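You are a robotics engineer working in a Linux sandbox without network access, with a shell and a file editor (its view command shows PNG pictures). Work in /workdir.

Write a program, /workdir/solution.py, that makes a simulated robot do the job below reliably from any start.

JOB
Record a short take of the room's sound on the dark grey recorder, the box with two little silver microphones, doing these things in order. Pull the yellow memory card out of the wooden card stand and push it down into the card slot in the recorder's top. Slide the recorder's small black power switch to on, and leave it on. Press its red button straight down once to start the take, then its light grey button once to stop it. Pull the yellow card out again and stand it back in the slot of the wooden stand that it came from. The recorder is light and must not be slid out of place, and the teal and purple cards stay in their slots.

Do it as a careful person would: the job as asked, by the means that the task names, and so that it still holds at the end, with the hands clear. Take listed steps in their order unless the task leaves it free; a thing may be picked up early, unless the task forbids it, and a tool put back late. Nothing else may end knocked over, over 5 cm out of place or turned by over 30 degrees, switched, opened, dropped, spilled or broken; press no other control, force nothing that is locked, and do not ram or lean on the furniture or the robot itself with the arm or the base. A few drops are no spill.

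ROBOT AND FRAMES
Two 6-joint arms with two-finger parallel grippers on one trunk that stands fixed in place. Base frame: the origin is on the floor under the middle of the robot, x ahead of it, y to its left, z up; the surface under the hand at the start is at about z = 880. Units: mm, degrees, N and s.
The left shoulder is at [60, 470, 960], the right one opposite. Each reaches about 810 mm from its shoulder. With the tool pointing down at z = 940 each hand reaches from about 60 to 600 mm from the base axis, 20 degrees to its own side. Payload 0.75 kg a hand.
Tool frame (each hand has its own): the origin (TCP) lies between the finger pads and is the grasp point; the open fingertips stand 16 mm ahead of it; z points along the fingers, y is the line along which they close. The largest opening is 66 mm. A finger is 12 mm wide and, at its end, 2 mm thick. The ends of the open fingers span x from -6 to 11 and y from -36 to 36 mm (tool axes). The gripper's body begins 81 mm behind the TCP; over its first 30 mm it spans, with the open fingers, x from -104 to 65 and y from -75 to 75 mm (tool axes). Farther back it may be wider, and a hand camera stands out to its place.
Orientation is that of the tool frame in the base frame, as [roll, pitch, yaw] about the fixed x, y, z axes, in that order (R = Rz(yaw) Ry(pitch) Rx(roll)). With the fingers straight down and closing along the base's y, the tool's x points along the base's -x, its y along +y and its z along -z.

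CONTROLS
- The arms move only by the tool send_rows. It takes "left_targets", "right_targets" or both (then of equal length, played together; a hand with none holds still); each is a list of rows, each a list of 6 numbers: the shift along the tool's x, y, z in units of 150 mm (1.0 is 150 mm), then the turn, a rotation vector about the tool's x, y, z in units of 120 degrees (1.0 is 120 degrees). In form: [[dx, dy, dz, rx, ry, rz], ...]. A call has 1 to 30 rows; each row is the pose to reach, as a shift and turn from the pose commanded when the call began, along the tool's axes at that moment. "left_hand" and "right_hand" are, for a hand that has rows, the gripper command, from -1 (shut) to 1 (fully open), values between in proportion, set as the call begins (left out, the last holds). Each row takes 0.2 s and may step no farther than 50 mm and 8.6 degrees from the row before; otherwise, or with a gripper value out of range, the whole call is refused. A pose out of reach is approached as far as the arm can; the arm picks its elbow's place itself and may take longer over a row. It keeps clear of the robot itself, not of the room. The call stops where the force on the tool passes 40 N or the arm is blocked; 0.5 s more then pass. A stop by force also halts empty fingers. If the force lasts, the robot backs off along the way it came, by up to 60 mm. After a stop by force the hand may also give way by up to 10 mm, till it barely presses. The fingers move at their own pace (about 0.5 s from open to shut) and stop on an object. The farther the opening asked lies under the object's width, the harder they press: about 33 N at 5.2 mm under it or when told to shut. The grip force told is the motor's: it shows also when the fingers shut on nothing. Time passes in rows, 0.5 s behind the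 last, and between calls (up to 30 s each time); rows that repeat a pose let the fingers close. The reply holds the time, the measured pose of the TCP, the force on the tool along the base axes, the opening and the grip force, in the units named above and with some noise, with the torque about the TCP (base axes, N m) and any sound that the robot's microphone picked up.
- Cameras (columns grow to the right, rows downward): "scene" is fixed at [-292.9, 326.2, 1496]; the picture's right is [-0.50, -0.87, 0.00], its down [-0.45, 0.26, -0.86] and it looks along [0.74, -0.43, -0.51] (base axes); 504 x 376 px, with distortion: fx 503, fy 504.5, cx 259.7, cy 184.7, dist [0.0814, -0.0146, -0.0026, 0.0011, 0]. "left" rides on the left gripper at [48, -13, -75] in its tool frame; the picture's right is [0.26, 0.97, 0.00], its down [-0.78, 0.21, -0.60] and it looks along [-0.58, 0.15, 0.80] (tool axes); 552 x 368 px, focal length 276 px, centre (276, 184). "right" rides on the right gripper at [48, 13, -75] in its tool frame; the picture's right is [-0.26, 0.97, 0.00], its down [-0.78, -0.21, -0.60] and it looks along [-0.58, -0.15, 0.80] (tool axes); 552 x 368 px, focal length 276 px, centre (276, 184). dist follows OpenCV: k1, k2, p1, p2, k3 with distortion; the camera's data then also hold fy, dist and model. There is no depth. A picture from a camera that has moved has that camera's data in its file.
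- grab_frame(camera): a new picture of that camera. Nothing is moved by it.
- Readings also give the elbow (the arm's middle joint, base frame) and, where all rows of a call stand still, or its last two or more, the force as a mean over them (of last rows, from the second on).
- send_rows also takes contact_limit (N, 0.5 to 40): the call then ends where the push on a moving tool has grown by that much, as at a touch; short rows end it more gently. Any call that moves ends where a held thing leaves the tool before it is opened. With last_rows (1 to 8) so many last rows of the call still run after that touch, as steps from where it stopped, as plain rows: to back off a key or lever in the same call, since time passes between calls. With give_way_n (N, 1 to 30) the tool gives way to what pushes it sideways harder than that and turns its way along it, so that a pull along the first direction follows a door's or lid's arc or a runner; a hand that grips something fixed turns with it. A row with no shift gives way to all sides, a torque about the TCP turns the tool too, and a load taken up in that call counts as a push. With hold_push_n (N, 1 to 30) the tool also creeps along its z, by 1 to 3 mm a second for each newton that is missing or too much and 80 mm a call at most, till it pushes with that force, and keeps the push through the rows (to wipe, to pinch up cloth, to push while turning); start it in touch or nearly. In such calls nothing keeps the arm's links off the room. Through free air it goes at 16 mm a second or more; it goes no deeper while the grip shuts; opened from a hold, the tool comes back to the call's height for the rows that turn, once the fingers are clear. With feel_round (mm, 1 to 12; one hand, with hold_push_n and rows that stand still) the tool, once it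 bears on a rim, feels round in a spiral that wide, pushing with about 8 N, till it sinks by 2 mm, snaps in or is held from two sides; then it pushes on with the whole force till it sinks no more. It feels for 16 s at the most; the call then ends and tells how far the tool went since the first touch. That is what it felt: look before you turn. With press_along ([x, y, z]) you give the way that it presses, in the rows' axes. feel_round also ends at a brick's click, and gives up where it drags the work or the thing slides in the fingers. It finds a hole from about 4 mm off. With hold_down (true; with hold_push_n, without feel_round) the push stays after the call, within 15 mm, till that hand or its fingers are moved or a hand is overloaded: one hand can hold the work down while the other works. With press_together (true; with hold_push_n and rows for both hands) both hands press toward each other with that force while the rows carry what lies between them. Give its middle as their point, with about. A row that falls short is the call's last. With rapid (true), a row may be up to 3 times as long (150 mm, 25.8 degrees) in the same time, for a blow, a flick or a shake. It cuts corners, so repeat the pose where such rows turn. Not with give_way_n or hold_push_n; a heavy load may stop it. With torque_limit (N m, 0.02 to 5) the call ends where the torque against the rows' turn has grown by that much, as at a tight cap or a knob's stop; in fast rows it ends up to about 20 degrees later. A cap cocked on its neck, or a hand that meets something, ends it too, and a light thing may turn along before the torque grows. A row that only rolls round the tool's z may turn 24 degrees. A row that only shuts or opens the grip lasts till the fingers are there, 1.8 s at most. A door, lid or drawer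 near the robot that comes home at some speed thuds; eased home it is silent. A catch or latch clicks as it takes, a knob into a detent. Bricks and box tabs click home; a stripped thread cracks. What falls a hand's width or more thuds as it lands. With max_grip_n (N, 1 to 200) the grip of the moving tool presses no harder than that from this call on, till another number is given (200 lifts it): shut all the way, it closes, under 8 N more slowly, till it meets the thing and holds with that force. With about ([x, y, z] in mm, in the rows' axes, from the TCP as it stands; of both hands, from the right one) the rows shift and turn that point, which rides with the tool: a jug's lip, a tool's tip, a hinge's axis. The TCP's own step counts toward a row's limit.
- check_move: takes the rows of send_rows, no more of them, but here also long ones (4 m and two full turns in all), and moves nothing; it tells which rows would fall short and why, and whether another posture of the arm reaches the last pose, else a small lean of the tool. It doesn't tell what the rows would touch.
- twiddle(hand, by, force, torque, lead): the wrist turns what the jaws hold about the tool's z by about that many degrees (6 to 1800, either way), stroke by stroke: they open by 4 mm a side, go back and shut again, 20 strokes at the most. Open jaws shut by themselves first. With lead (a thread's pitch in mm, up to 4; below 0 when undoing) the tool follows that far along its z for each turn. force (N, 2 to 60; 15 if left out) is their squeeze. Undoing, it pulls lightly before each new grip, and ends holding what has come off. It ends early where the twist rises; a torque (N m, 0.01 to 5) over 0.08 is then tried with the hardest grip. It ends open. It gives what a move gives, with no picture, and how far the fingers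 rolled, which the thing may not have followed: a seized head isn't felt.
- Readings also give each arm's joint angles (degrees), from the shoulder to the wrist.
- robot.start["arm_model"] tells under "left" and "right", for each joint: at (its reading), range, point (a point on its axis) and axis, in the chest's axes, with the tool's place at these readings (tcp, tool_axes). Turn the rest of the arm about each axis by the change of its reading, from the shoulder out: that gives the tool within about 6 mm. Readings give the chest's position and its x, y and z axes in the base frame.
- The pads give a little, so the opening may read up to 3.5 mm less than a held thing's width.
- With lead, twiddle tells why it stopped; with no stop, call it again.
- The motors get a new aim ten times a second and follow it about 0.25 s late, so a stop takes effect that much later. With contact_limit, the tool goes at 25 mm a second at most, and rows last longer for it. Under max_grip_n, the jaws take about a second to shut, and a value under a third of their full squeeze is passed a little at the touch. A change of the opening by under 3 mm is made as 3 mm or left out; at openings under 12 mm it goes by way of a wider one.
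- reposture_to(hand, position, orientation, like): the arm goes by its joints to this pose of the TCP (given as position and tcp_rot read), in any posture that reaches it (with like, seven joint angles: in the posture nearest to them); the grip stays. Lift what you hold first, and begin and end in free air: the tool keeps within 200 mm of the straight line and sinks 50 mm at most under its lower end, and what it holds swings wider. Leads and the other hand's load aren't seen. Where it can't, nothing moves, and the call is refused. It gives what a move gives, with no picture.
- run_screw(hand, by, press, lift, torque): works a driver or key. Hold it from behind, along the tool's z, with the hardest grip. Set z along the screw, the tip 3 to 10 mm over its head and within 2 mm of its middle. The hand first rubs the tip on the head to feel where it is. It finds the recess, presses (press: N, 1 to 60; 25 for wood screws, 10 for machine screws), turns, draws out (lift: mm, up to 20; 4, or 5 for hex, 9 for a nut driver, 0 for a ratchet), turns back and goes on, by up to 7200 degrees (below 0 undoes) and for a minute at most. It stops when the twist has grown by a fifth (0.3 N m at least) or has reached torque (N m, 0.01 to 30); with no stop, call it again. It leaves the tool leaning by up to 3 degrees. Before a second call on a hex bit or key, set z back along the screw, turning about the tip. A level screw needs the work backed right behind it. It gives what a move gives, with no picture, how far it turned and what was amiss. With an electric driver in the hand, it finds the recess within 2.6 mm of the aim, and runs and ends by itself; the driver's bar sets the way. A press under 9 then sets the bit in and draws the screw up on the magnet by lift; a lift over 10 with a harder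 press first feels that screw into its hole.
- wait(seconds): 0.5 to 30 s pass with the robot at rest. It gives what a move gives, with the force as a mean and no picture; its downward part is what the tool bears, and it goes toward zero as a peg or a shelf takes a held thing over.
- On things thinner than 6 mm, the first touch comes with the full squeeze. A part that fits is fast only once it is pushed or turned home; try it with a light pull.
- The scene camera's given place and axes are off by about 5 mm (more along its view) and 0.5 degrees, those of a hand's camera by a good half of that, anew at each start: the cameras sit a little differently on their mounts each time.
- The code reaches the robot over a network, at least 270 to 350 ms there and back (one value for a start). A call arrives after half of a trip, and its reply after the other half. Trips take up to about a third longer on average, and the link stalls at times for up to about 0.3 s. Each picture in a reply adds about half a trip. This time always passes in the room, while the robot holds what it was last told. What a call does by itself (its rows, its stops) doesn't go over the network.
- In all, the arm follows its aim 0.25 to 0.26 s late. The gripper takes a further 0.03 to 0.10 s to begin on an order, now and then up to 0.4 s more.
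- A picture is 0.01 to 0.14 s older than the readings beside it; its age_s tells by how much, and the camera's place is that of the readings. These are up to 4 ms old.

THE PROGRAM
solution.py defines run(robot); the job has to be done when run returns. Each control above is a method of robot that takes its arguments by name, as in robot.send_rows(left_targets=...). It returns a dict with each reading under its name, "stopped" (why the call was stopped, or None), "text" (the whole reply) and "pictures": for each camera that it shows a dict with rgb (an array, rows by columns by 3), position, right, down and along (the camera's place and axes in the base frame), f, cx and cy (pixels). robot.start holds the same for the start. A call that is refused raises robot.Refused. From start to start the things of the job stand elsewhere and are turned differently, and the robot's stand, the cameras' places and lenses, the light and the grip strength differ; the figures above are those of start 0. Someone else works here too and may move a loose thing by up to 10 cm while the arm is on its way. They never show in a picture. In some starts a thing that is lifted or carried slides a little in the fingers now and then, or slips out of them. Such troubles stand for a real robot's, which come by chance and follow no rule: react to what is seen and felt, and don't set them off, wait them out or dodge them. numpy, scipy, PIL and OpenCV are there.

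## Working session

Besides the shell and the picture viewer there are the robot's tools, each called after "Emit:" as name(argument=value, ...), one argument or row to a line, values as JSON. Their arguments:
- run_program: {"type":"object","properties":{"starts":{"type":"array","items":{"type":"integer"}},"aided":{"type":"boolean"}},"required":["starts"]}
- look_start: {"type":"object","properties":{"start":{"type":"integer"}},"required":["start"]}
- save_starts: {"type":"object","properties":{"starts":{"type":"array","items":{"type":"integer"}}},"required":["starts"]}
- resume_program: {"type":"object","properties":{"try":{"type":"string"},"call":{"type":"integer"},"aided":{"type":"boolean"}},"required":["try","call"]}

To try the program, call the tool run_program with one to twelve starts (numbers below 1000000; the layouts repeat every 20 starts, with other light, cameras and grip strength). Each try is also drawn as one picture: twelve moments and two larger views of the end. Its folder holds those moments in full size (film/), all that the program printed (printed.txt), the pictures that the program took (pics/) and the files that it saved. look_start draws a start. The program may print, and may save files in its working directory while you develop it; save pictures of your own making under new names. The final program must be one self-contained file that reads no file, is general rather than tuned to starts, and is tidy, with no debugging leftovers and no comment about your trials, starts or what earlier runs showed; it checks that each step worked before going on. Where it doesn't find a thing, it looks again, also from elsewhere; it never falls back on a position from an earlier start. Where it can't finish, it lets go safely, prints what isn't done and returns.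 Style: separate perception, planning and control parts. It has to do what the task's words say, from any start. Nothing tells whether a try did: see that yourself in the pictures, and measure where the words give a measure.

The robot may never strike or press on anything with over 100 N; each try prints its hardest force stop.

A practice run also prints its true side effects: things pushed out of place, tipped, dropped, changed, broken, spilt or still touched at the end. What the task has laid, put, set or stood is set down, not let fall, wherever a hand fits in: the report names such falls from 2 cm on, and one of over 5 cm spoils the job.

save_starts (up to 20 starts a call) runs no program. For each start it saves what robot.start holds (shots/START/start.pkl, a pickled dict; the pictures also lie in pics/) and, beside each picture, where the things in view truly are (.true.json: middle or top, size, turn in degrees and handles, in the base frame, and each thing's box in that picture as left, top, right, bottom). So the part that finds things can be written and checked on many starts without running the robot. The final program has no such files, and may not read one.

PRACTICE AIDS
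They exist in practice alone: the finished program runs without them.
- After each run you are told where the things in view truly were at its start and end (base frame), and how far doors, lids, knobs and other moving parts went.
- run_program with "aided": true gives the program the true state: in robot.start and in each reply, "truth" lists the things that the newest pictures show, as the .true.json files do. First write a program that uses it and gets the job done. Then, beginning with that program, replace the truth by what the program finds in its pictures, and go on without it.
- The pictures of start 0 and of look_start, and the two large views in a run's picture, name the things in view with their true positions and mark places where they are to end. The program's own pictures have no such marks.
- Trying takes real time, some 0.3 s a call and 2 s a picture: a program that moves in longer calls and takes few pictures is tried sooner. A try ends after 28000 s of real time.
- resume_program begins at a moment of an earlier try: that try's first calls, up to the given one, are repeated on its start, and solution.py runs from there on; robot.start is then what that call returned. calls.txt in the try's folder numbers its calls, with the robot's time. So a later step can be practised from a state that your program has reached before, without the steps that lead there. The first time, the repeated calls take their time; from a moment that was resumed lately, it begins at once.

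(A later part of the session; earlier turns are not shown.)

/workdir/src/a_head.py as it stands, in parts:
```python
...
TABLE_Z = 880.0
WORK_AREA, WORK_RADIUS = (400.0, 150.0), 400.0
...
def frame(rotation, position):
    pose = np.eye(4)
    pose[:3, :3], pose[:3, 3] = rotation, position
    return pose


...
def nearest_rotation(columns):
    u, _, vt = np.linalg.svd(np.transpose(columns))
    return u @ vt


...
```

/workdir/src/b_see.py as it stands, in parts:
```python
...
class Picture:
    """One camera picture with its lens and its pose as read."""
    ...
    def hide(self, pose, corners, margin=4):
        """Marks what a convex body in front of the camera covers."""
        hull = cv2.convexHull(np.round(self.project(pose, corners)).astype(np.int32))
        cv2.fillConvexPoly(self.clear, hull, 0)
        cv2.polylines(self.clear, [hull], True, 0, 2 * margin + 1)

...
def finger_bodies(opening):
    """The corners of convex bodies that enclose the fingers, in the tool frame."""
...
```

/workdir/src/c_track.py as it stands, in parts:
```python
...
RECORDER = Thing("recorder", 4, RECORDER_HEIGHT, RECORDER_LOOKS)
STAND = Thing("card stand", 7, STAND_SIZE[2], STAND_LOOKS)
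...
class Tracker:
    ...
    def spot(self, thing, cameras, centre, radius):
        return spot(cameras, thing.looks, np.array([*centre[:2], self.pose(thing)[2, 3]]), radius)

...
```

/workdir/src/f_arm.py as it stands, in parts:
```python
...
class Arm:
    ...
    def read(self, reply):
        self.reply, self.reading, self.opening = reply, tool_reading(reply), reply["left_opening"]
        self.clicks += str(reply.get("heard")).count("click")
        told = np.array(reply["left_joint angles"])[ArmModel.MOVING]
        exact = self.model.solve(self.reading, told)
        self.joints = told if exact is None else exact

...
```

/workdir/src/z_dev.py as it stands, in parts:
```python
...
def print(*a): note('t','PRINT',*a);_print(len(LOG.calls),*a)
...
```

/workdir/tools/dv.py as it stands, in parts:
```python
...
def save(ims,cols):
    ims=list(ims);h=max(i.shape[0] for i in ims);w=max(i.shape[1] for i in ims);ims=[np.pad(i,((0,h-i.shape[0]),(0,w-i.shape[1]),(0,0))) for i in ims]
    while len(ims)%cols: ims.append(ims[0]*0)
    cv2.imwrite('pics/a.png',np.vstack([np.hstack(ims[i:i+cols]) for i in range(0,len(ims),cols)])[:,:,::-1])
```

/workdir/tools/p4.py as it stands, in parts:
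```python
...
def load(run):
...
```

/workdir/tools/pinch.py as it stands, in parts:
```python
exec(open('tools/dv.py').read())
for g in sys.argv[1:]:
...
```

Emit:
run_program(
  starts=[2001,2003,2005,2006,2008,2010,2012,2013,2014,2016],
)

```text
start 2001: the program ran to its end; ended at 354 s after 319 calls; force stops 0; side effects: none; picture: runs/036_start2001/film.png
truly, at the start (base frame, mm): memory card middle [443.0, 45.0, 902.0], turned -90.0 degrees; recorder's card slot top [488.0, 125.0, 906.0], turned -90.0 degrees; recorder power switch middle [429.0, 120.0, 923.0], slid to 0.0 (shut 0.0, open 12.0); recorder's red button middle [435.0, 235.0, 920.0], slid to -0.0 (shut 0.0, open 2.0); recorder's grey button middle [435.0, 190.0, 920.0], slid to -0.0 (shut 0.0, open 2.0); card stand's left slot top [443.0, 45.0, 886.0], turned -90.0 degrees; lid middle [430.0, -744.0, 1058.0], turned -68.0 degrees; effects pan knob middle [410.0, -535.0, 951.0], turned to 135.0 degrees (shut 0.0, open 270.0); phones knob middle [466.0, -596.0, 960.0], turned to 60.0 degrees (shut 0.0, open 270.0); effects send knob middle [440.0, -534.0, 957.0], turned to 135.0 degrees (shut 0.0, open 270.0); effects bass knob middle [471.0, -532.0, 961.0], turned to 135.0 degrees (shut 0.0, open 270.0); aux pan knob middle [408.0, -504.0, 951.0], turned to 135.0 degrees (shut 0.0, open 270.0); aux send knob middle [439.0, -503.0, 957.0], turned to 135.0 degrees (shut 0.0, open 270.0); guitar lead middle [570.0, -459.0, 1152.0]; phantom power switch middle [504.0, -566.0, 964.0], slid to -0.0 (shut 0.0, open 12.0); mixer power switch middle [506.0, -598.0, 964.0], slid to -0.0 (shut 0.0, open 12.0)
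truly, at the end (base frame, mm): memory card middle [443.0, 45.0, 902.0], turned -87.0 degrees; recorder's card slot top [489.0, 124.0, 906.0], turned -90.0 degrees; recorder power switch middle [441.0, 119.0, 923.0], slid to 11.5 (shut 0.0, open 12.0); recorder's red button middle [436.0, 234.0, 920.0], slid to -0.0 (shut 0.0, open 2.0); recorder's grey button middle [436.0, 189.0, 920.0], slid to -0.0 (shut 0.0, open 2.0); card stand's left slot top [443.0, 45.0, 886.0], turned -90.0 degrees; lid middle [430.0, -744.0, 1058.0], turned -68.0 degrees; effects pan knob middle [410.0, -535.0, 951.0], turned to 135.0 degrees (shut 0.0, open 270.0); phones knob middle [466.0, -596.0, 960.0], turned to 60.0 degrees (shut 0.0, open 270.0); effects send knob middle [440.0, -534.0, 957.0], turned to 135.0 degrees (shut 0.0, open 270.0); effects bass knob middle [471.0, -532.0, 961.0], turned to 135.0 degrees (shut 0.0, open 270.0); aux pan knob middle [408.0, -504.0, 951.0], turned to 135.0 degrees (shut 0.0, open 270.0); aux send knob middle [439.0, -503.0, 957.0], turned to 135.0 degrees (shut 0.0, open 270.0); guitar lead middle [570.0, -459.0, 1152.0]; phantom power switch middle [504.0, -566.0, 964.0], slid to -0.0 (shut 0.0, open 12.0); mixer power switch middle [506.0, -598.0, 964.0], slid to -0.0 (shut 0.0, open 12.0)
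truly, parts that move: recorder power switch slides from 0 (shut) to 12 (open) mm: 0 at the start, 0 to 11.5 on the way, 11.5 at the end; recorder's red button slides from 0 (shut) to 2 (open) mm: -0 at the start, -0 to 2 on the way, -0 at the end; recorder's grey button slides from 0 (shut) to 2 (open) mm: -0 at the start, -0 to 2 on the way, -0 at the end; effects pan knob turns from 0 (shut) to 270 (open) degrees: 135 at the start, 135 to 135 on the way, 135 at the end; phones knob turns from 0 (shut) to 270 (open) degrees: 60 at the start, 60 to 60 on the way, 60 at the end; effects send knob turns from 0 (shut) to 270 (open) degrees: 135 at the start, 135 to 135 on the way, 135 at the end; effects bass knob turns from 0 (shut) to 270 (open) degrees: 135 at the start, 135 to 135 on the way, 135 at the end; aux pan knob turns from 0 (shut) to 270 (open) degrees: 135 at the start, 135 to 135 on the way, 135 at the end
Trying again: the fingers didn't get round the card.
Trying again: the card doesn't slip into the card stand's slot.
The take is recorded and the yellow card is back in the stand.

start 2003: the program ran to its end; ended at 348 s after 280 calls; force stops 0; side effects: none; picture: runs/036_start2003/film.png
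truly, at the start (base frame, mm): memory card middle [435.0, 45.0, 902.0], turned -90.0 degrees; recorder's card slot top [480.0, 125.0, 906.0], turned -90.0 degrees; recorder power switch middle [421.0, 120.0, 923.0], slid to 0.0 (shut 0.0, open 12.0); recorder's red button middle [427.0, 235.0, 920.0], slid to -0.0 (shut 0.0, open 2.0); recorder's grey button middle [427.0, 190.0, 920.0], slid to -0.0 (shut 0.0, open 2.0); card stand's left slot top [435.0, 45.0, 886.0], turned -90.0 degrees; lid middle [380.0, -744.0, 1058.0], turned -68.0 degrees; guitar lead middle [520.0, -459.0, 1152.0]; phones knob middle [416.0, -596.0, 960.0], turned to 60.0 degrees (shut 0.0, open 270.0); effects send knob middle [390.0, -534.0, 957.0], turned to 135.0 degrees (shut 0.0, open 270.0); effects bass knob middle [421.0, -532.0, 961.0], turned to 135.0 degrees (shut 0.0, open 270.0); mixer power switch middle [456.0, -598.0, 964.0], slid to -0.0 (shut 0.0, open 12.0); phantom power switch middle [454.0, -566.0, 964.0], slid to -0.0 (shut 0.0, open 12.0); effects treble knob middle [452.0, -531.0, 966.0], turned to 135.0 degrees (shut 0.0, open 270.0); effects pan knob middle [360.0, -535.0, 951.0], turned to 135.0 degrees (shut 0.0, open 270.0); aux send knob middle [389.0, -503.0, 957.0], turned to 135.0 degrees (shut 0.0, open 270.0)
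truly, at the end (base frame, mm): memory card middle [436.0, 44.0, 902.0], turned -88.0 degrees; recorder's card slot top [481.0, 125.0, 906.0], turned -90.0 degrees; recorder power switch middle [434.0, 120.0, 923.0], slid to 11.9 (shut 0.0, open 12.0); recorder's red button middle [428.0, 235.0, 920.0], slid to -0.0 (shut 0.0, open 2.0); recorder's grey button middle [428.0, 190.0, 920.0], slid to -0.0 (shut 0.0, open 2.0); card stand's left slot top [435.0, 45.0, 886.0], turned -90.0 degrees; lid middle [380.0, -744.0, 1058.0], turned -68.0 degrees; guitar lead middle [520.0, -459.0, 1152.0]; phones knob middle [416.0, -596.0, 960.0], turned to 60.0 degrees (shut 0.0, open 270.0); effects send knob middle [390.0, -534.0, 957.0], turned to 135.0 degrees (shut 0.0, open 270.0); effects bass knob middle [421.0, -532.0, 961.0], turned to 135.0 degrees (shut 0.0, open 270.0); mixer power switch middle [456.0, -598.0, 964.0], slid to -0.0 (shut 0.0, open 12.0); phantom power switch middle [454.0, -566.0, 964.0], slid to -0.0 (shut 0.0, open 12.0); effects treble knob middle [452.0, -531.0, 966.0], turned to 135.0 degrees (shut 0.0, open 270.0); effects pan knob middle [360.0, -535.0, 951.0], turned to 135.0 degrees (shut 0.0, open 270.0); aux send knob middle [389.0, -503.0, 957.0], turned to 135.0 degrees (shut 0.0, open 270.0)
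truly, parts that move: recorder power switch slides from 0 (shut) to 12 (open) mm: 0 at the start, 0 to 11.9 on the way, 11.9 at the end; recorder's red button slides from 0 (shut) to 2 (open) mm: -0 at the start, -0 to 2 on the way, -0 at the end; recorder's grey button slides from 0 (shut) to 2 (open) mm: -0 at the start, -0 to 2 on the way, -0 at the end; phones knob turns from 0 (shut) to 270 (open) degrees: 60 at the start, 60 to 60 on the way, 60 at the end; effects send knob turns from 0 (shut) to 270 (open) degrees: 135 at the start, 135 to 135 on the way, 135 at the end; effects bass knob turns from 0 (shut) to 270 (open) degrees: 135 at the start, 135 to 135 on the way, 135 at the end; mixer power switch slides from 0 (shut) to 12 (open) mm: -0 at the start, -0 to -0 on the way, -0 at the end; phantom power switch slides from 0 (shut) to 12 (open) mm: -0 at the start, -0 to -0 on the way, -0 at the end
Trying again: the card doesn't slip into the recorder's slot.
The take is recorded and the yellow card is back in the stand.

start 2005: the program ran to its end; ended at 255 s after 218 calls; force stops 0; side effects: none; picture: runs/036_start2005/film.png
truly, at the start (base frame, mm): memory card middle [359.0, 45.0, 902.0], turned -90.0 degrees; recorder's card slot top [404.0, 125.0, 906.0], turned -90.0 degrees; recorder power switch middle [345.0, 120.0, 923.0], slid to 0.0 (shut 0.0, open 12.0); recorder's red button middle [351.0, 235.0, 920.0], slid to -0.0 (shut 0.0, open 2.0); recorder's grey button middle [351.0, 190.0, 920.0], slid to -0.0 (shut 0.0, open 2.0); card stand's left slot top [359.0, 45.0, 886.0], turned -90.0 degrees; effects channel fader middle [367.0, -539.0, 939.0], slid to -0.0 (shut 0.0, open 56.0); aux channel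 fader middle [365.0, -508.0, 939.0], slid to -0.0 (shut 0.0, open 56.0); main fader middle [369.0, -600.0, 939.0], slid to -0.0 (shut 0.0, open 56.0); computer channel fader middle [364.0, -477.0, 939.0], slid to -0.0 (shut 0.0, open 56.0); keys channel fader middle [363.0, -446.0, 939.0], slid to -0.0 (shut 0.0, open 56.0); guitar channel fader middle [361.0, -415.0, 939.0], slid to -0.0 (shut 0.0, open 56.0); effects pan knob middle [460.0, -535.0, 951.0], turned to 135.0 degrees (shut 0.0, open 270.0); aux pan knob middle [458.0, -504.0, 951.0], turned to 135.0 degrees (shut 0.0, open 270.0); computer pan knob middle [457.0, -473.0, 951.0], turned to 135.0 degrees (shut 0.0, open 270.0); microphone channel fader middle [360.0, -384.0, 939.0], slid to -0.0 (shut 0.0, open 56.0)
truly, at the end (base frame, mm): memory card middle [359.0, 44.0, 902.0], turned -88.0 degrees; recorder's card slot top [405.0, 125.0, 906.0], turned -90.0 degrees; recorder power switch middle [358.0, 119.0, 923.0], slid to 12.0 (shut 0.0, open 12.0); recorder's red button middle [351.0, 234.0, 920.0], slid to -0.0 (shut 0.0, open 2.0); recorder's grey button middle [352.0, 189.0, 920.0], slid to -0.0 (shut 0.0, open 2.0); card stand's left slot top [359.0, 45.0, 886.0], turned -90.0 degrees; effects channel fader middle [367.0, -539.0, 939.0], slid to -0.0 (shut 0.0, open 56.0); aux channel fader middle [365.0, -508.0, 939.0], slid to -0.0 (shut 0.0, open 56.0); main fader middle [369.0, -600.0, 939.0], slid to -0.0 (shut 0.0, open 56.0); computer channel fader middle [364.0, -477.0, 939.0], slid to -0.0 (shut 0.0, open 56.0); keys channel fader middle [363.0, -446.0, 939.0], slid to -0.0 (shut 0.0, open 56.0); guitar channel fader middle [361.0, -415.0, 939.0], slid to -0.0 (shut 0.0, open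 56.0); effects pan knob middle [460.0, -535.0, 951.0], turned to 135.0 degrees (shut 0.0, open 270.0); aux pan knob middle [458.0, -504.0, 951.0], turned to 135.0 degrees (shut 0.0, open 270.0); computer pan knob middle [457.0, -473.0, 951.0], turned to 135.0 degrees (shut 0.0, open 270.0); microphone channel fader middle [360.0, -384.0, 939.0], slid to -0.0 (shut 0.0, open 56.0)
truly, parts that move: recorder power switch slides from 0 (shut) to 12 (open) mm: 0 at the start, 0 to 12 on the way, 12 at the end; recorder's red button slides from 0 (shut) to 2 (open) mm: -0 at the start, -0 to 2 on the way, -0 at the end; recorder's grey button slides from 0 (shut) to 2 (open) mm: -0 at the start, -0 to 2 on the way, -0 at the end; effects channel fader slides from 0 (shut) to 56 (open) mm: -0 at the start, -0 to -0 on the way, -0 at the end; aux channel fader slides from 0 (shut) to 56 (open) mm: -0 at the start, -0 to -0 on the way, -0 at the end; main fader slides from 0 (shut) to 56 (open) mm: -0 at the start, -0 to -0 on the way, -0 at the end; computer channel fader slides from 0 (shut) to 56 (open) mm: -0 at the start, -0 to -0 on the way, -0 at the end; keys channel fader slides from 0 (shut) to 56 (open) mm: -0 at the start, -0 to -0 on the way, -0 at the end
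The take is recorded and the yellow card is back in the stand.

start 2006: the program ran to its end; ended at 312 s after 273 calls; force stops 0; side effects: none; picture: runs/036_start2006/film.png
truly, at the start (base frame, mm): memory card middle [370.0, 111.0, 902.0], turned -90.0 degrees; recorder's card slot top [415.0, 191.0, 906.0], turned -90.0 degrees; recorder power switch middle [356.0, 186.0, 923.0], slid to 0.0 (shut 0.0, open 12.0); recorder's red button middle [362.0, 301.0, 920.0], slid to -0.0 (shut 0.0, open 2.0); recorder's grey button middle [362.0, 256.0, 920.0], slid to -0.0 (shut 0.0, open 2.0); card stand's left slot top [370.0, 111.0, 886.0], turned -90.0 degrees; lid middle [430.0, -744.0, 1058.0], turned -68.0 degrees; effects pan knob middle [410.0, -535.0, 951.0], turned to 135.0 degrees (shut 0.0, open 270.0); phones knob middle [466.0, -596.0, 960.0], turned to 60.0 degrees (shut 0.0, open 270.0); effects send knob middle [440.0, -534.0, 957.0], turned to 135.0 degrees (shut 0.0, open 270.0); effects bass knob middle [471.0, -532.0, 961.0], turned to 135.0 degrees (shut 0.0, open 270.0); aux pan knob middle [408.0, -504.0, 951.0], turned to 135.0 degrees (shut 0.0, open 270.0); aux send knob middle [439.0, -503.0, 957.0], turned to 135.0 degrees (shut 0.0, open 270.0); guitar lead middle [570.0, -459.0, 1152.0]; phantom power switch middle [504.0, -566.0, 964.0], slid to -0.0 (shut 0.0, open 12.0); mixer power switch middle [506.0, -598.0, 964.0], slid to -0.0 (shut 0.0, open 12.0)
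truly, at the end (base frame, mm): memory card middle [368.0, 111.0, 902.0], turned -88.0 degrees; recorder's card slot top [415.0, 191.0, 906.0], turned -90.0 degrees; recorder power switch middle [368.0, 186.0, 923.0], slid to 11.6 (shut 0.0, open 12.0); recorder's red button middle [362.0, 301.0, 920.0], slid to -0.0 (shut 0.0, open 2.0); recorder's grey button middle [362.0, 256.0, 920.0], slid to -0.0 (shut 0.0, open 2.0); card stand's left slot top [368.0, 111.0, 886.0], turned -89.0 degrees; lid middle [430.0, -744.0, 1058.0], turned -68.0 degrees; effects pan knob middle [410.0, -535.0, 951.0], turned to 135.0 degrees (shut 0.0, open 270.0); phones knob middle [466.0, -596.0, 960.0], turned to 60.0 degrees (shut 0.0, open 270.0); effects send knob middle [440.0, -534.0, 957.0], turned to 135.0 degrees (shut 0.0, open 270.0); effects bass knob middle [471.0, -532.0, 961.0], turned to 135.0 degrees (shut 0.0, open 270.0); aux pan knob middle [408.0, -504.0, 951.0], turned to 135.0 degrees (shut 0.0, open 270.0); aux send knob middle [439.0, -503.0, 957.0], turned to 135.0 degrees (shut 0.0, open 270.0); guitar lead middle [570.0, -459.0, 1152.0]; phantom power switch middle [504.0, -566.0, 964.0], slid to -0.0 (shut 0.0, open 12.0); mixer power switch middle [506.0, -598.0, 964.0], slid to -0.0 (shut 0.0, open 12.0)
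truly, parts that move: recorder power switch slides from 0 (shut) to 12 (open) mm: 0 at the start, 0 to 11.6 on the way, 11.6 at the end; recorder's red button slides from 0 (shut) to 2 (open) mm: -0 at the start, -0 to 2 on the way, -0 at the end; recorder's grey button slides from 0 (shut) to 2 (open) mm: -0 at the start, -0 to 2 on the way, -0 at the end; effects pan knob turns from 0 (shut) to 270 (open) degrees: 135 at the start, 135 to 135 on the way, 135 at the end; phones knob turns from 0 (shut) to 270 (open) degrees: 60 at the start, 60 to 60 on the way, 60 at the end; effects send knob turns from 0 (shut) to 270 (open) degrees: 135 at the start, 135 to 135 on the way, 135 at the end; effects bass knob turns from 0 (shut) to 270 (open) degrees: 135 at the start, 135 to 135 on the way, 135 at the end; aux pan knob turns from 0 (shut) to 270 (open) degrees: 135 at the start, 135 to 135 on the way, 135 at the end
The take is recorded and the yellow card is back in the stand.

start 2008: the program ran to its end; ended at 300 s after 246 calls; force stops 0; side effects: none; picture: runs/036_start2008/film.png
truly, at the start (base frame, mm): memory card middle [436.0, 45.0, 902.0], turned -90.0 degrees; recorder's card slot top [481.0, 125.0, 906.0], turned -90.0 degrees; recorder power switch middle [422.0, 120.0, 923.0], slid to 0.0 (shut 0.0, open 12.0); recorder's red button middle [428.0, 235.0, 920.0], slid to -0.0 (shut 0.0, open 2.0); recorder's grey button middle [428.0, 190.0, 920.0], slid to -0.0 (shut 0.0, open 2.0); card stand's left slot top [436.0, 45.0, 886.0], turned -90.0 degrees; lid middle [430.0, -744.0, 1058.0], turned -68.0 degrees; effects pan knob middle [410.0, -535.0, 951.0], turned to 135.0 degrees (shut 0.0, open 270.0);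 effects send knob middle [440.0, -534.0, 957.0], turned to 135.0 degrees (shut 0.0, open 270.0); phones knob middle [466.0, -596.0, 960.0], turned to 60.0 degrees (shut 0.0, open 270.0); effects bass knob middle [471.0, -532.0, 961.0], turned to 135.0 degrees (shut 0.0, open 270.0); aux pan knob middle [408.0, -504.0, 951.0], turned to 135.0 degrees (shut 0.0, open 270.0); aux send knob middle [439.0, -503.0, 957.0], turned to 135.0 degrees (shut 0.0, open 270.0); guitar lead middle [570.0, -459.0, 1152.0]; aux bass knob middle [469.0, -501.0, 961.0], turned to 135.0 degrees (shut 0.0, open 270.0); phantom power switch middle [504.0, -566.0, 964.0], slid to -0.0 (shut 0.0, open 12.0)
truly, at the end (base frame, mm): memory card middle [438.0, 45.0, 902.0], turned -88.0 degrees; recorder's card slot top [481.0, 124.0, 906.0], turned -90.0 degrees; recorder power switch middle [434.0, 119.0, 923.0], slid to 12.0 (shut 0.0, open 12.0); recorder's red button middle [428.0, 234.0, 920.0], slid to -0.0 (shut 0.0, open 2.0); recorder's grey button middle [428.0, 189.0, 920.0], slid to -0.0 (shut 0.0, open 2.0); card stand's left slot top [437.0, 45.0, 886.0], turned -91.0 degrees; lid middle [430.0, -744.0, 1058.0], turned -68.0 degrees; effects pan knob middle [410.0, -535.0, 951.0], turned to 135.0 degrees (shut 0.0, open 270.0); effects send knob middle [440.0, -534.0, 957.0], turned to 135.0 degrees (shut 0.0, open 270.0); phones knob middle [466.0, -596.0, 960.0], turned to 60.0 degrees (shut 0.0, open 270.0); effects bass knob middle [471.0, -532.0, 961.0], turned to 135.0 degrees (shut 0.0, open 270.0); aux pan knob middle [408.0, -504.0, 951.0], turned to 135.0 degrees (shut 0.0, open 270.0); aux send knob middle [439.0, -503.0, 957.0], turned to 135.0 degrees (shut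 0.0, open 270.0); guitar lead middle [570.0, -459.0, 1152.0]; aux bass knob middle [469.0, -501.0, 961.0], turned to 135.0 degrees (shut 0.0, open 270.0); phantom power switch middle [504.0, -566.0, 964.0], slid to -0.0 (shut 0.0, open 12.0)
truly, parts that move: recorder power switch slides from 0 (shut) to 12 (open) mm: 0 at the start, 0 to 12 on the way, 12 at the end; recorder's red button slides from 0 (shut) to 2 (open) mm: -0 at the start, -0 to 2 on the way, -0 at the end; recorder's grey button slides from 0 (shut) to 2 (open) mm: -0 at the start, -0 to 2 on the way, -0 at the end; effects pan knob turns from 0 (shut) to 270 (open) degrees: 135 at the start, 135 to 135 on the way, 135 at the end; effects send knob turns from 0 (shut) to 270 (open) degrees: 135 at the start, 135 to 135 on the way, 135 at the end; phones knob turns from 0 (shut) to 270 (open) degrees: 60 at the start, 60 to 60 on the way, 60 at the end; effects bass knob turns from 0 (shut) to 270 (open) degrees: 135 at the start, 135 to 135 on the way, 135 at the end; aux pan knob turns from 0 (shut) to 270 (open) degrees: 135 at the start, 135 to 135 on the way, 135 at the end
The take is recorded and the yellow card is back in the stand.

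start 2010: the program ran to its end; ended at 330 s after 263 calls; force stops 0; side effects: none; picture: runs/036_start2010/film.png
truly, at the start (base frame, mm): memory card middle [320.0, 110.0, 902.0], turned -90.0 degrees; recorder's card slot top [365.0, 190.0, 906.0], turned -90.0 degrees; recorder power switch middle [306.0, 185.0, 923.0], slid to 0.0 (shut 0.0, open 12.0); recorder's red button middle [312.0, 300.0, 920.0], slid to -0.0 (shut 0.0, open 2.0); recorder's grey button middle [312.0, 255.0, 920.0], slid to -0.0 (shut 0.0, open 2.0); card stand's left slot top [320.0, 110.0, 886.0], turned -90.0 degrees; lid middle [380.0, -744.0, 1058.0], turned -68.0 degrees; guitar lead middle [520.0, -459.0, 1152.0]; phones knob middle [416.0, -596.0, 960.0], turned to 60.0 degrees (shut 0.0, open 270.0); effects send knob middle [390.0, -534.0, 957.0], turned to 135.0 degrees (shut 0.0, open 270.0); effects bass knob middle [421.0, -532.0, 961.0], turned to 135.0 degrees (shut 0.0, open 270.0); mixer power switch middle [456.0, -598.0, 964.0], slid to -0.0 (shut 0.0, open 12.0); phantom power switch middle [454.0, -566.0, 964.0], slid to -0.0 (shut 0.0, open 12.0); effects pan knob middle [360.0, -535.0, 951.0], turned to 135.0 degrees (shut 0.0, open 270.0); effects treble knob middle [452.0, -531.0, 966.0], turned to 135.0 degrees (shut 0.0, open 270.0); aux send knob middle [389.0, -503.0, 957.0], turned to 135.0 degrees (shut 0.0, open 270.0)
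truly, at the end (base frame, mm): memory card middle [319.0, 111.0, 902.0], turned -87.0 degrees; recorder's card slot top [367.0, 190.0, 906.0], turned -90.0 degrees; recorder power switch middle [320.0, 184.0, 923.0], slid to 11.9 (shut 0.0, open 12.0); recorder's red button middle [313.0, 299.0, 920.0], slid to -0.0 (shut 0.0, open 2.0); recorder's grey button middle [313.0, 254.0, 920.0], slid to -0.0 (shut 0.0, open 2.0); card stand's left slot top [319.0, 110.0, 886.0], turned -89.0 degrees; lid middle [380.0, -744.0, 1058.0], turned -68.0 degrees; guitar lead middle [520.0, -459.0, 1152.0]; phones knob middle [416.0, -596.0, 960.0], turned to 60.0 degrees (shut 0.0, open 270.0); effects send knob middle [390.0, -534.0, 957.0], turned to 135.0 degrees (shut 0.0, open 270.0); effects bass knob middle [421.0, -532.0, 961.0], turned to 135.0 degrees (shut 0.0, open 270.0); mixer power switch middle [456.0, -598.0, 964.0], slid to -0.0 (shut 0.0, open 12.0); phantom power switch middle [454.0, -566.0, 964.0], slid to -0.0 (shut 0.0, open 12.0); effects pan knob middle [360.0, -535.0, 951.0], turned to 135.0 degrees (shut 0.0, open 270.0); effects treble knob middle [452.0, -531.0, 966.0], turned to 135.0 degrees (shut 0.0, open 270.0); aux send knob middle [389.0, -503.0, 957.0], turned to 135.0 degrees (shut 0.0, open 270.0)
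truly, parts that move: recorder power switch slides from 0 (shut) to 12 (open) mm: 0 at the start, 0 to 12 on the way, 11.9 at the end; recorder's red button slides from 0 (shut) to 2 (open) mm: -0 at the start, -0 to 2 on the way, -0 at the end; recorder's grey button slides from 0 (shut) to 2 (open) mm: -0 at the start, -0 to 2 on the way, -0 at the end; phones knob turns from 0 (shut) to 270 (open) degrees: 60 at the start, 60 to 60 on the way, 60 at the end; effects send knob turns from 0 (shut) to 270 (open) degrees: 135 at the start, 135 to 135 on the way, 135 at the end; effects bass knob turns from 0 (shut) to 270 (open) degrees: 135 at the start, 135 to 135 on the way, 135 at the end; mixer power switch slides from 0 (shut) to 12 (open) mm: -0 at the start, -0 to -0 on the way, -0 at the end; phantom power switch slides from 0 (shut) to 12 (open) mm: -0 at the start, -0 to -0 on the way, -0 at the end
Trying again: the card doesn't slip into the card stand's slot.
The take is recorded and the yellow card is back in the stand.

start 2012: the program ran to its end; ended at 268 s after 223 calls; force stops 0; side effects: none; picture: runs/036_start2012/film.png
truly, at the start (base frame, mm): memory card middle [452.0, 45.0, 902.0], turned -90.0 degrees; recorder's card slot top [497.0, 125.0, 906.0], turned -90.0 degrees; recorder power switch middle [438.0, 120.0, 923.0], slid to 0.0 (shut 0.0, open 12.0); recorder's red button middle [444.0, 235.0, 920.0], slid to -0.0 (shut 0.0, open 2.0); recorder's grey button middle [444.0, 190.0, 920.0], slid to -0.0 (shut 0.0, open 2.0); card stand's left slot top [452.0, 45.0, 886.0], turned -90.0 degrees; effects channel fader middle [367.0, -539.0, 939.0], slid to -0.0 (shut 0.0, open 56.0); aux channel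 fader middle [365.0, -508.0, 939.0], slid to -0.0 (shut 0.0, open 56.0); main fader middle [369.0, -600.0, 939.0], slid to -0.0 (shut 0.0, open 56.0); computer channel fader middle [364.0, -477.0, 939.0], slid to -0.0 (shut 0.0, open 56.0); keys channel fader middle [363.0, -446.0, 939.0], slid to -0.0 (shut 0.0, open 56.0); guitar channel fader middle [361.0, -415.0, 939.0], slid to -0.0 (shut 0.0, open 56.0); effects pan knob middle [460.0, -535.0, 951.0], turned to 135.0 degrees (shut 0.0, open 270.0); aux pan knob middle [458.0, -504.0, 951.0], turned to 135.0 degrees (shut 0.0, open 270.0); computer pan knob middle [457.0, -473.0, 951.0], turned to 135.0 degrees (shut 0.0, open 270.0); microphone channel fader middle [360.0, -384.0, 939.0], slid to -0.0 (shut 0.0, open 56.0)
truly, at the end (base frame, mm): memory card middle [450.0, 45.0, 902.0], turned -86.0 degrees; recorder's card slot top [498.0, 125.0, 906.0], turned -90.0 degrees; recorder power switch middle [451.0, 120.0, 923.0], slid to 11.3 (shut 0.0, open 12.0); recorder's red button middle [445.0, 235.0, 920.0], slid to -0.0 (shut 0.0, open 2.0); recorder's grey button middle [445.0, 190.0, 920.0], slid to -0.0 (shut 0.0, open 2.0); card stand's left slot top [450.0, 45.0, 886.0], turned -89.0 degrees; effects channel fader middle [367.0, -539.0, 939.0], slid to -0.0 (shut 0.0, open 56.0); aux channel fader middle [365.0, -508.0, 939.0], slid to -0.0 (shut 0.0, open 56.0); main fader middle [369.0, -600.0, 939.0], slid to -0.0 (shut 0.0, open 56.0); computer channel fader middle [364.0, -477.0, 939.0], slid to -0.0 (shut 0.0, open 56.0); keys channel fader middle [363.0, -446.0, 939.0], slid to -0.0 (shut 0.0, open 56.0); guitar channel fader middle [361.0, -415.0, 939.0], slid to -0.0 (shut 0.0, open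 56.0); effects pan knob middle [460.0, -535.0, 951.0], turned to 135.0 degrees (shut 0.0, open 270.0); aux pan knob middle [458.0, -504.0, 951.0], turned to 135.0 degrees (shut 0.0, open 270.0); computer pan knob middle [457.0, -473.0, 951.0], turned to 135.0 degrees (shut 0.0, open 270.0); microphone channel fader middle [360.0, -384.0, 939.0], slid to -0.0 (shut 0.0, open 56.0)
truly, parts that move: recorder power switch slides from 0 (shut) to 12 (open) mm: 0 at the start, 0 to 11.3 on the way, 11.3 at the end; recorder's red button slides from 0 (shut) to 2 (open) mm: -0 at the start, -0 to 2 on the way, -0 at the end; recorder's grey button slides from 0 (shut) to 2 (open) mm: -0 at the start, -0 to 2 on the way, -0 at the end; effects channel fader slides from 0 (shut) to 56 (open) mm: -0 at the start, -0 to -0 on the way, -0 at the end; aux channel fader slides from 0 (shut) to 56 (open) mm: -0 at the start, -0 to -0 on the way, -0 at the end; main fader slides from 0 (shut) to 56 (open) mm: -0 at the start, -0 to -0 on the way, -0 at the end; computer channel fader slides from 0 (shut) to 56 (open) mm: -0 at the start, -0 to -0 on the way, -0 at the end; keys channel fader slides from 0 (shut) to 56 (open) mm: -0 at the start, -0 to -0 on the way, -0 at the end
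The take is recorded and the yellow card is back in the stand.

start 2013: the program ran to its end; ended at 262 s after 222 calls; force stops 0; side effects: none; picture: runs/036_start2013/film.png
truly, at the start (base frame, mm): memory card middle [462.0, 45.0, 902.0], turned -90.0 degrees; recorder's card slot top [507.0, 125.0, 906.0], turned -90.0 degrees; recorder's red button middle [454.0, 235.0, 920.0], slid to -0.0 (shut 0.0, open 2.0); recorder's grey button middle [454.0, 190.0, 920.0], slid to -0.0 (shut 0.0, open 2.0); card stand's left slot top [462.0, 45.0, 886.0], turned -90.0 degrees; lid middle [380.0, -744.0, 1058.0], turned -68.0 degrees; guitar lead middle [520.0, -459.0, 1152.0]; phones knob middle [416.0, -596.0, 960.0], turned to 60.0 degrees (shut 0.0, open 270.0); effects send knob middle [390.0, -534.0, 957.0], turned to 135.0 degrees (shut 0.0, open 270.0); effects bass knob middle [421.0, -532.0, 961.0], turned to 135.0 degrees (shut 0.0, open 270.0); phantom power switch middle [454.0, -566.0, 964.0], slid to -0.0 (shut 0.0, open 12.0); mixer power switch middle [456.0, -598.0, 964.0], slid to -0.0 (shut 0.0, open 12.0); effects treble knob middle [452.0, -531.0, 966.0], turned to 135.0 degrees (shut 0.0, open 270.0); effects pan knob middle [360.0, -535.0, 951.0], turned to 135.0 degrees (shut 0.0, open 270.0); aux send knob middle [389.0, -503.0, 957.0], turned to 135.0 degrees (shut 0.0, open 270.0); aux bass knob middle [419.0, -501.0, 961.0], turned to 135.0 degrees (shut 0.0, open 270.0)
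truly, at the end (base frame, mm): memory card middle [464.0, 43.0, 902.0], turned -88.0 degrees; recorder's card slot top [508.0, 125.0, 906.0], turned -90.0 degrees; recorder power switch middle [461.0, 120.0, 923.0], slid to 12.0 (shut 0.0, open 12.0); recorder's red button middle [454.0, 235.0, 920.0], slid to -0.0 (shut 0.0, open 2.0); recorder's grey button middle [455.0, 190.0, 920.0], slid to -0.0 (shut 0.0, open 2.0); card stand's left slot top [463.0, 44.0, 886.0], turned -90.0 degrees; lid middle [380.0, -744.0, 1058.0], turned -68.0 degrees; guitar lead middle [520.0, -459.0, 1152.0]; phones knob middle [416.0, -596.0, 960.0], turned to 60.0 degrees (shut 0.0, open 270.0); effects send knob middle [390.0, -534.0, 957.0], turned to 135.0 degrees (shut 0.0, open 270.0); effects bass knob middle [421.0, -532.0, 961.0], turned to 135.0 degrees (shut 0.0, open 270.0); phantom power switch middle [454.0, -566.0, 964.0], slid to -0.0 (shut 0.0, open 12.0); mixer power switch middle [456.0, -598.0, 964.0], slid to -0.0 (shut 0.0, open 12.0); effects treble knob middle [452.0, -531.0, 966.0], turned to 135.0 degrees (shut 0.0, open 270.0); effects pan knob middle [360.0, -535.0, 951.0], turned to 135.0 degrees (shut 0.0, open 270.0); aux send knob middle [389.0, -503.0, 957.0], turned to 135.0 degrees (shut 0.0, open 270.0)
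truly, parts that move: recorder's red button slides from 0 (shut) to 2 (open) mm: -0 at the start, -0 to 2 on the way, -0 at the end; recorder's grey button slides from 0 (shut) to 2 (open) mm: -0 at the start, -0 to 2 on the way, -0 at the end; phones knob turns from 0 (shut) to 270 (open) degrees: 60 at the start, 60 to 60 on the way, 60 at the end; effects send knob turns from 0 (shut) to 270 (open) degrees: 135 at the start, 135 to 135 on the way, 135 at the end; effects bass knob turns from 0 (shut) to 270 (open) degrees: 135 at the start, 135 to 135 on the way, 135 at the end; phantom power switch slides from 0 (shut) to 12 (open) mm: -0 at the start, -0 to -0 on the way, -0 at the end; mixer power switch slides from 0 (shut) to 12 (open) mm: -0 at the start, -0 to -0 on the way, -0 at the end; effects treble knob turns from 0 (shut) to 270 (open) degrees: 135 at the start, 135 to 135 on the way, 135 at the end
The take is recorded and the yellow card is back in the stand.

start 2014: the program ran to its end; ended at 256 s after 210 calls; force stops 0; side effects: none; picture: runs/036_start2014/film.png
truly, at the start (base frame, mm): memory card middle [370.0, 159.0, 902.0], turned -90.0 degrees; recorder's card slot top [415.0, 239.0, 906.0], turned -90.0 degrees; recorder power switch middle [356.0, 234.0, 923.0], slid to 0.0 (shut 0.0, open 12.0); recorder's red button middle [362.0, 349.0, 920.0], slid to -0.0 (shut 0.0, open 2.0); recorder's grey button middle [362.0, 304.0, 920.0], slid to -0.0 (shut 0.0, open 2.0); card stand's left slot top [370.0, 159.0, 886.0], turned -90.0 degrees; aux channel fader middle [315.0, -458.0, 939.0], slid to -0.0 (shut 0.0, open 56.0); effects channel fader middle [317.0, -489.0, 939.0], slid to -0.0 (shut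 0.0, open 56.0); computer channel fader middle [314.0, -427.0, 939.0], slid to -0.0 (shut 0.0, open 56.0); keys channel fader middle [313.0, -396.0, 939.0], slid to -0.0 (shut 0.0, open 56.0); main fader middle [319.0, -550.0, 939.0], slid to -0.0 (shut 0.0, open 56.0); aux pan knob middle [408.0, -454.0, 951.0], turned to 135.0 degrees (shut 0.0, open 270.0); guitar channel fader middle [311.0, -365.0, 939.0], slid to -0.0 (shut 0.0, open 56.0); effects pan knob middle [410.0, -485.0, 951.0], turned to 135.0 degrees (shut 0.0, open 270.0); computer pan knob middle [407.0, -423.0, 951.0], turned to 135.0 degrees (shut 0.0, open 270.0); keys pan knob middle [406.0, -392.0, 951.0], turned to 135.0 degrees (shut 0.0, open 270.0)
truly, at the end (base frame, mm): memory card middle [371.0, 157.0, 902.0], turned -89.0 degrees; recorder's card slot top [418.0, 239.0, 906.0], turned -89.0 degrees; recorder power switch middle [371.0, 233.0, 923.0], slid to 11.4 (shut 0.0, open 12.0); recorder's red button middle [364.0, 348.0, 920.0], slid to -0.0 (shut 0.0, open 2.0); recorder's grey button middle [364.0, 303.0, 920.0], slid to -0.0 (shut 0.0, open 2.0); card stand's left slot top [370.0, 158.0, 886.0], turned -90.0 degrees; aux channel fader middle [315.0, -458.0, 939.0], slid to -0.0 (shut 0.0, open 56.0); effects channel fader middle [317.0, -489.0, 939.0], slid to -0.0 (shut 0.0, open 56.0); computer channel fader middle [314.0, -427.0, 939.0], slid to -0.0 (shut 0.0, open 56.0); keys channel fader middle [313.0, -396.0, 939.0], slid to -0.0 (shut 0.0, open 56.0); main fader middle [319.0, -550.0, 939.0], slid to -0.0 (shut 0.0, open 56.0); aux pan knob middle [408.0, -454.0, 951.0], turned to 135.0 degrees (shut 0.0, open 270.0); guitar channel fader middle [311.0, -365.0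, 939.0], slid to -0.0 (shut 0.0, open 56.0); effects pan knob middle [410.0, -485.0, 951.0], turned to 135.0 degrees (shut 0.0, open 270.0); computer pan knob middle [407.0, -423.0, 951.0], turned to 135.0 degrees (shut 0.0, open 270.0); keys pan knob middle [406.0, -392.0, 951.0], turned to 135.0 degrees (shut 0.0, open 270.0)
truly, parts that move: recorder power switch slides from 0 (shut) to 12 (open) mm: 0 at the start, 0 to 11.9 on the way, 11.4 at the end; recorder's red button slides from 0 (shut) to 2 (open) mm: -0 at the start, -0 to 2 on the way, -0 at the end; recorder's grey button slides from 0 (shut) to 2 (open) mm: -0 at the start, -0 to 2 on the way, -0 at the end; aux channel fader slides from 0 (shut) to 56 (open) mm: -0 at the start, -0 to -0 on the way, -0 at the end; effects channel fader slides from 0 (shut) to 56 (open) mm: -0 at the start, -0 to -0 on the way, -0 at the end; computer channel fader slides from 0 (shut) to 56 (open) mm: -0 at the start, -0 to -0 on the way, -0 at the end; keys channel fader slides from 0 (shut) to 56 (open) mm: -0 at the start, -0 to -0 on the way, -0 at the end; main fader slides from 0 (shut) to 56 (open) mm: -0 at the start, -0 to -0 on the way, -0 at the end
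The button bounced and clicked more than once.
The take is recorded and the yellow card is back in the stand.

start 2016: the program ran to its end; ended at 189 s after 128 calls; force stops 0; side effects: none; picture: runs/036_start2016/film.png
truly, at the start (base frame, mm): memory card middle [484.0, 45.0, 902.0], turned -90.0 degrees; recorder power switch middle [470.0, 120.0, 923.0], slid to 0.0 (shut 0.0, open 12.0); recorder's red button middle [476.0, 235.0, 920.0], slid to -0.0 (shut 0.0, open 2.0); recorder's grey button middle [476.0, 190.0, 920.0], slid to -0.0 (shut 0.0, open 2.0); card stand's left slot top [484.0, 45.0, 886.0], turned -90.0 degrees; effects channel fader middle [367.0, -539.0, 939.0], slid to -0.0 (shut 0.0, open 56.0); aux channel fader middle [365.0, -508.0, 939.0], slid to -0.0 (shut 0.0, open 56.0); main fader middle [369.0, -600.0, 939.0], slid to -0.0 (shut 0.0, open 56.0); computer channel fader middle [364.0, -477.0, 939.0], slid to -0.0 (shut 0.0, open 56.0); keys channel fader middle [363.0, -446.0, 939.0], slid to -0.0 (shut 0.0, open 56.0); guitar channel fader middle [361.0, -415.0, 939.0], slid to -0.0 (shut 0.0, open 56.0); effects pan knob middle [460.0, -535.0, 951.0], turned to 135.0 degrees (shut 0.0, open 270.0); aux pan knob middle [458.0, -504.0, 951.0], turned to 135.0 degrees (shut 0.0, open 270.0); computer pan knob middle [457.0, -473.0, 951.0], turned to 135.0 degrees (shut 0.0, open 270.0); desk recorder middle [528.0, 180.0, 899.0], turned -90.0 degrees; microphone channel fader middle [360.0, -384.0, 939.0], slid to -0.0 (shut 0.0, open 56.0)
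truly, at the end (base frame, mm): memory card middle [484.0, 45.0, 902.0], turned -90.0 degrees; recorder power switch middle [470.0, 120.0, 923.0], slid to 0.0 (shut 0.0, open 12.0); recorder's red button middle [476.0, 235.0, 920.0], slid to -0.0 (shut 0.0, open 2.0); recorder's grey button middle [476.0, 190.0, 920.0], slid to -0.0 (shut 0.0, open 2.0); card stand's left slot top [484.0, 45.0, 886.0], turned -90.0 degrees; effects channel fader middle [367.0, -539.0, 939.0], slid to -0.0 (shut 0.0, open 56.0); aux channel fader middle [365.0, -508.0, 939.0], slid to -0.0 (shut 0.0, open 56.0); main fader middle [369.0, -600.0, 939.0], slid to -0.0 (shut 0.0, open 56.0); computer channel fader middle [364.0, -477.0, 939.0], slid to -0.0 (shut 0.0, open 56.0); keys channel fader middle [363.0, -446.0, 939.0], slid to -0.0 (shut 0.0, open 56.0); guitar channel fader middle [361.0, -415.0, 939.0], slid to -0.0 (shut 0.0, open 56.0); effects pan knob middle [460.0, -535.0, 951.0], turned to 135.0 degrees (shut 0.0, open 270.0); aux pan knob middle [458.0, -504.0, 951.0], turned to 135.0 degrees (shut 0.0, open 270.0); computer pan knob middle [457.0, -473.0, 951.0], turned to 135.0 degrees (shut 0.0, open 270.0); desk recorder middle [528.0, 180.0, 899.0], turned -90.0 degrees; microphone channel fader middle [360.0, -384.0, 939.0], slid to -0.0 (shut 0.0, open 56.0)
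truly, parts that move: recorder power switch slides from 0 (shut) to 12 (open) mm: 0 at the start, 0 to 0 on the way, 0 at the end; recorder's red button slides from 0 (shut) to 2 (open) mm: -0 at the start, -0 to -0 on the way, -0 at the end; recorder's grey button slides from 0 (shut) to 2 (open) mm: -0 at the start, -0 to -0 on the way, -0 at the end; effects channel fader slides from 0 (shut) to 56 (open) mm: -0 at the start, -0 to -0 on the way, -0 at the end; aux channel fader slides from 0 (shut) to 56 (open) mm: -0 at the start, -0 to -0 on the way, -0 at the end; main fader slides from 0 (shut) to 56 (open) mm: -0 at the start, -0 to -0 on the way, -0 at the end; computer channel fader slides from 0 (shut) to 56 (open) mm: -0 at the start, -0 to -0 on the way, -0 at the end; keys channel fader slides from 0 (shut) to 56 (open) mm: -0 at the start, -0 to -0 on the way, -0 at the end
Trying again: the card stand can't be found.
Trying again: the card stand can't be found.
Trying again: the card stand can't be found.
Trying again: the card stand can't be found.
Trying again: the card stand can't be found.
Trying again: the card stand can't be found.
Trying again: the card stand can't be found.
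Stopped because the card stand can't be found. Not done: finding the recorder and the yellow card; putting the yellow card into the recorder; switching the recorder on; starting the take; stopping the take; standing the yellow card back in its slot.
```

```bash
cd /workdir; ls runs/036_start2016/pics | grep png | head -24 | tr '\n' ' '; python - <<'EOF'
exec(open('tools/dv.py').read())
fs=sorted(glob.glob('runs/036_start2016/pics/*.png'))
fs=[f for f in fs if 'right' not in f]
ims=[]
for f in [fs[i] for i in (4,5,7,8,9,13)]:
    im=cv2.imread(f)[:,:,::-1].copy();cv2.putText(im,f.split('/')[-1],(4,16),0,.55,(0,255,255),2);ims.append(im)
save(ims,2)
EOF
```

```text
000_left.png 000_right.png 000_scene.png 001_scene.png 002_left.png 005_scene.png 006_left.png 009_left.png 011_left.png 014_left.png 015_scene.png 016_left.png 018_scene.png 019_left.png 021_left.png 024_left.png 026_left.png 029_left.png 031_left.png 032_scene.png 033_left.png 035_scene.png 036_left.png 038_left.png 
```

View /workdir/pics/a.png

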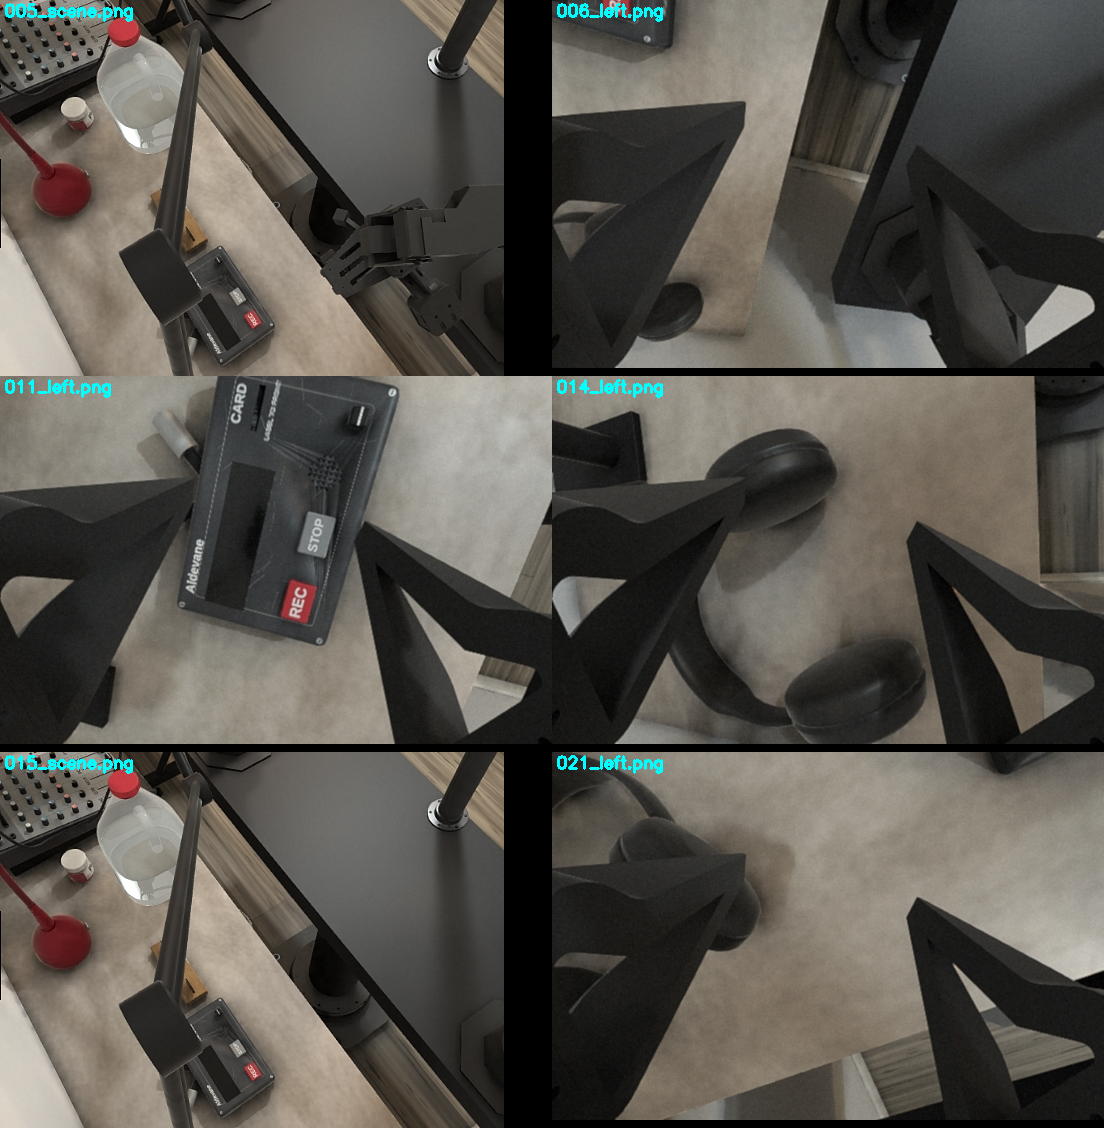

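```bash
cd /workdir; cat runs/036_start2016/pics/002_left.json | tr -d ' \n' | cut -c1-420; echo; cat > tools/over.py <<'EOF'
# over.py RUNGLOB.. : first overview's best and second-best scores
exec(open('tools/dv.py').read())
import json
def pic(f):
    d=json.load(open(f[:-4]+'.json'));d['rgb']=cv2.imread(f)[:,:,::-1];d.setdefault('f',d.get('fx'));return Picture(d)
def sights(fs):
    out=[]
    for f in fs:
        P=pic(f)
        if 'left' in f:
            mount=frame(nearest_rotation([[.26,.97,0],[-.78,.21,-.6],[-.58,.15,.8]]),[48,-13,-75])
            for b in finger_bodies(66): P.hide(mount,b)
        out.append((P,P.pose))
    return out
if __name__=='__main__':
  for g in sys.argv[1:]:
    for d in sorted(glob.glob('runs/'+g+'*')):
        S=sights(sorted(glob.glob(d+'/pics/*_scene.png'))[1:3]);H=sights(sorted(glob.glob(d+'/pics/*_left.png'))[1:3]);o=[]
        for th in (RECORDER,STAND):
            c=np.array([*WORK_AREA,TABLE_Z+th.height]);sc,pl=spot([S,H],th.looks,c,WORK_RADIUS)
            o.append('%.2f %s'%(sc,pl.astype(int).tolist()))
        print(d[5:],*o)
EOF
python tools/over.py 030 036
```

```text
{"position":[273.5,254.4,1168.8],"right":[-0.2549,0.967,0.0066],"down":[0.7786,0.2011,0.5944],"along":[0.5735,0.1566,-0.8041],"f":276.3,"cx":276.0,"cy":184.0,"age_s":0.027}

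030_start1000 1.03 [441, 218, 0] 0.74 [411, 44, 0]
030_start1002 0.72 [300, 182, 10] 0.81 [261, -4, 0]
030_start1004 0.85 [480, 191, 0] 0.89 [441, 20, 0]
030_start1007 0.91 [567, 182, 0] 0.25 [552, 41, 80]
030_start1009 1.00 [381, 248, 0] 0.82 [345, 83, -10]
030_start1011 1.17 [510, 182, 0] 0.89 [495, 8, 0]
030_start1015 1.02 [516, 236, 10] 0.92 [471, 47, 0]
030_start1017 1.01 [567, 191, 0] 0.86 [543, 20, 0]
030_start1018 1.35 [507, 224, 0] 0.48 [489, 62, 10]
030_start1019 0.73 [315, 173, 0] 0.83 [273, -4, 0]
036_start2001 1.00 [453, 194, 0] 0.97 [435, 5, 0]
036_start2003 1.03 [441, 176, 0] 0.96 [402, 2, 0]
036_start2005 1.01 [387, 200, 0] 1.02 [375, 5, -10]
036_start2006 1.30 [396, 248, 0] 1.39 [372, 74, 0]
036_start2008 1.13 [462, 182, 0] 0.93 [435, 5, 0]
036_start2010 1.20 [348, 245, 0] 1.29 [324, 86, -10]
036_start2012 1.03 [477, 188, 0] 1.06 [444, 11, 0]
036_start2013 1.19 [486, 182, 0] 0.90 [456, -1, 0]
036_start2014 1.25 [390, 302, 0] 0.81 [366, 128, 0]
036_start2016 0.79 [522, 188, 10] 0.30 [423, 449, -20]
```

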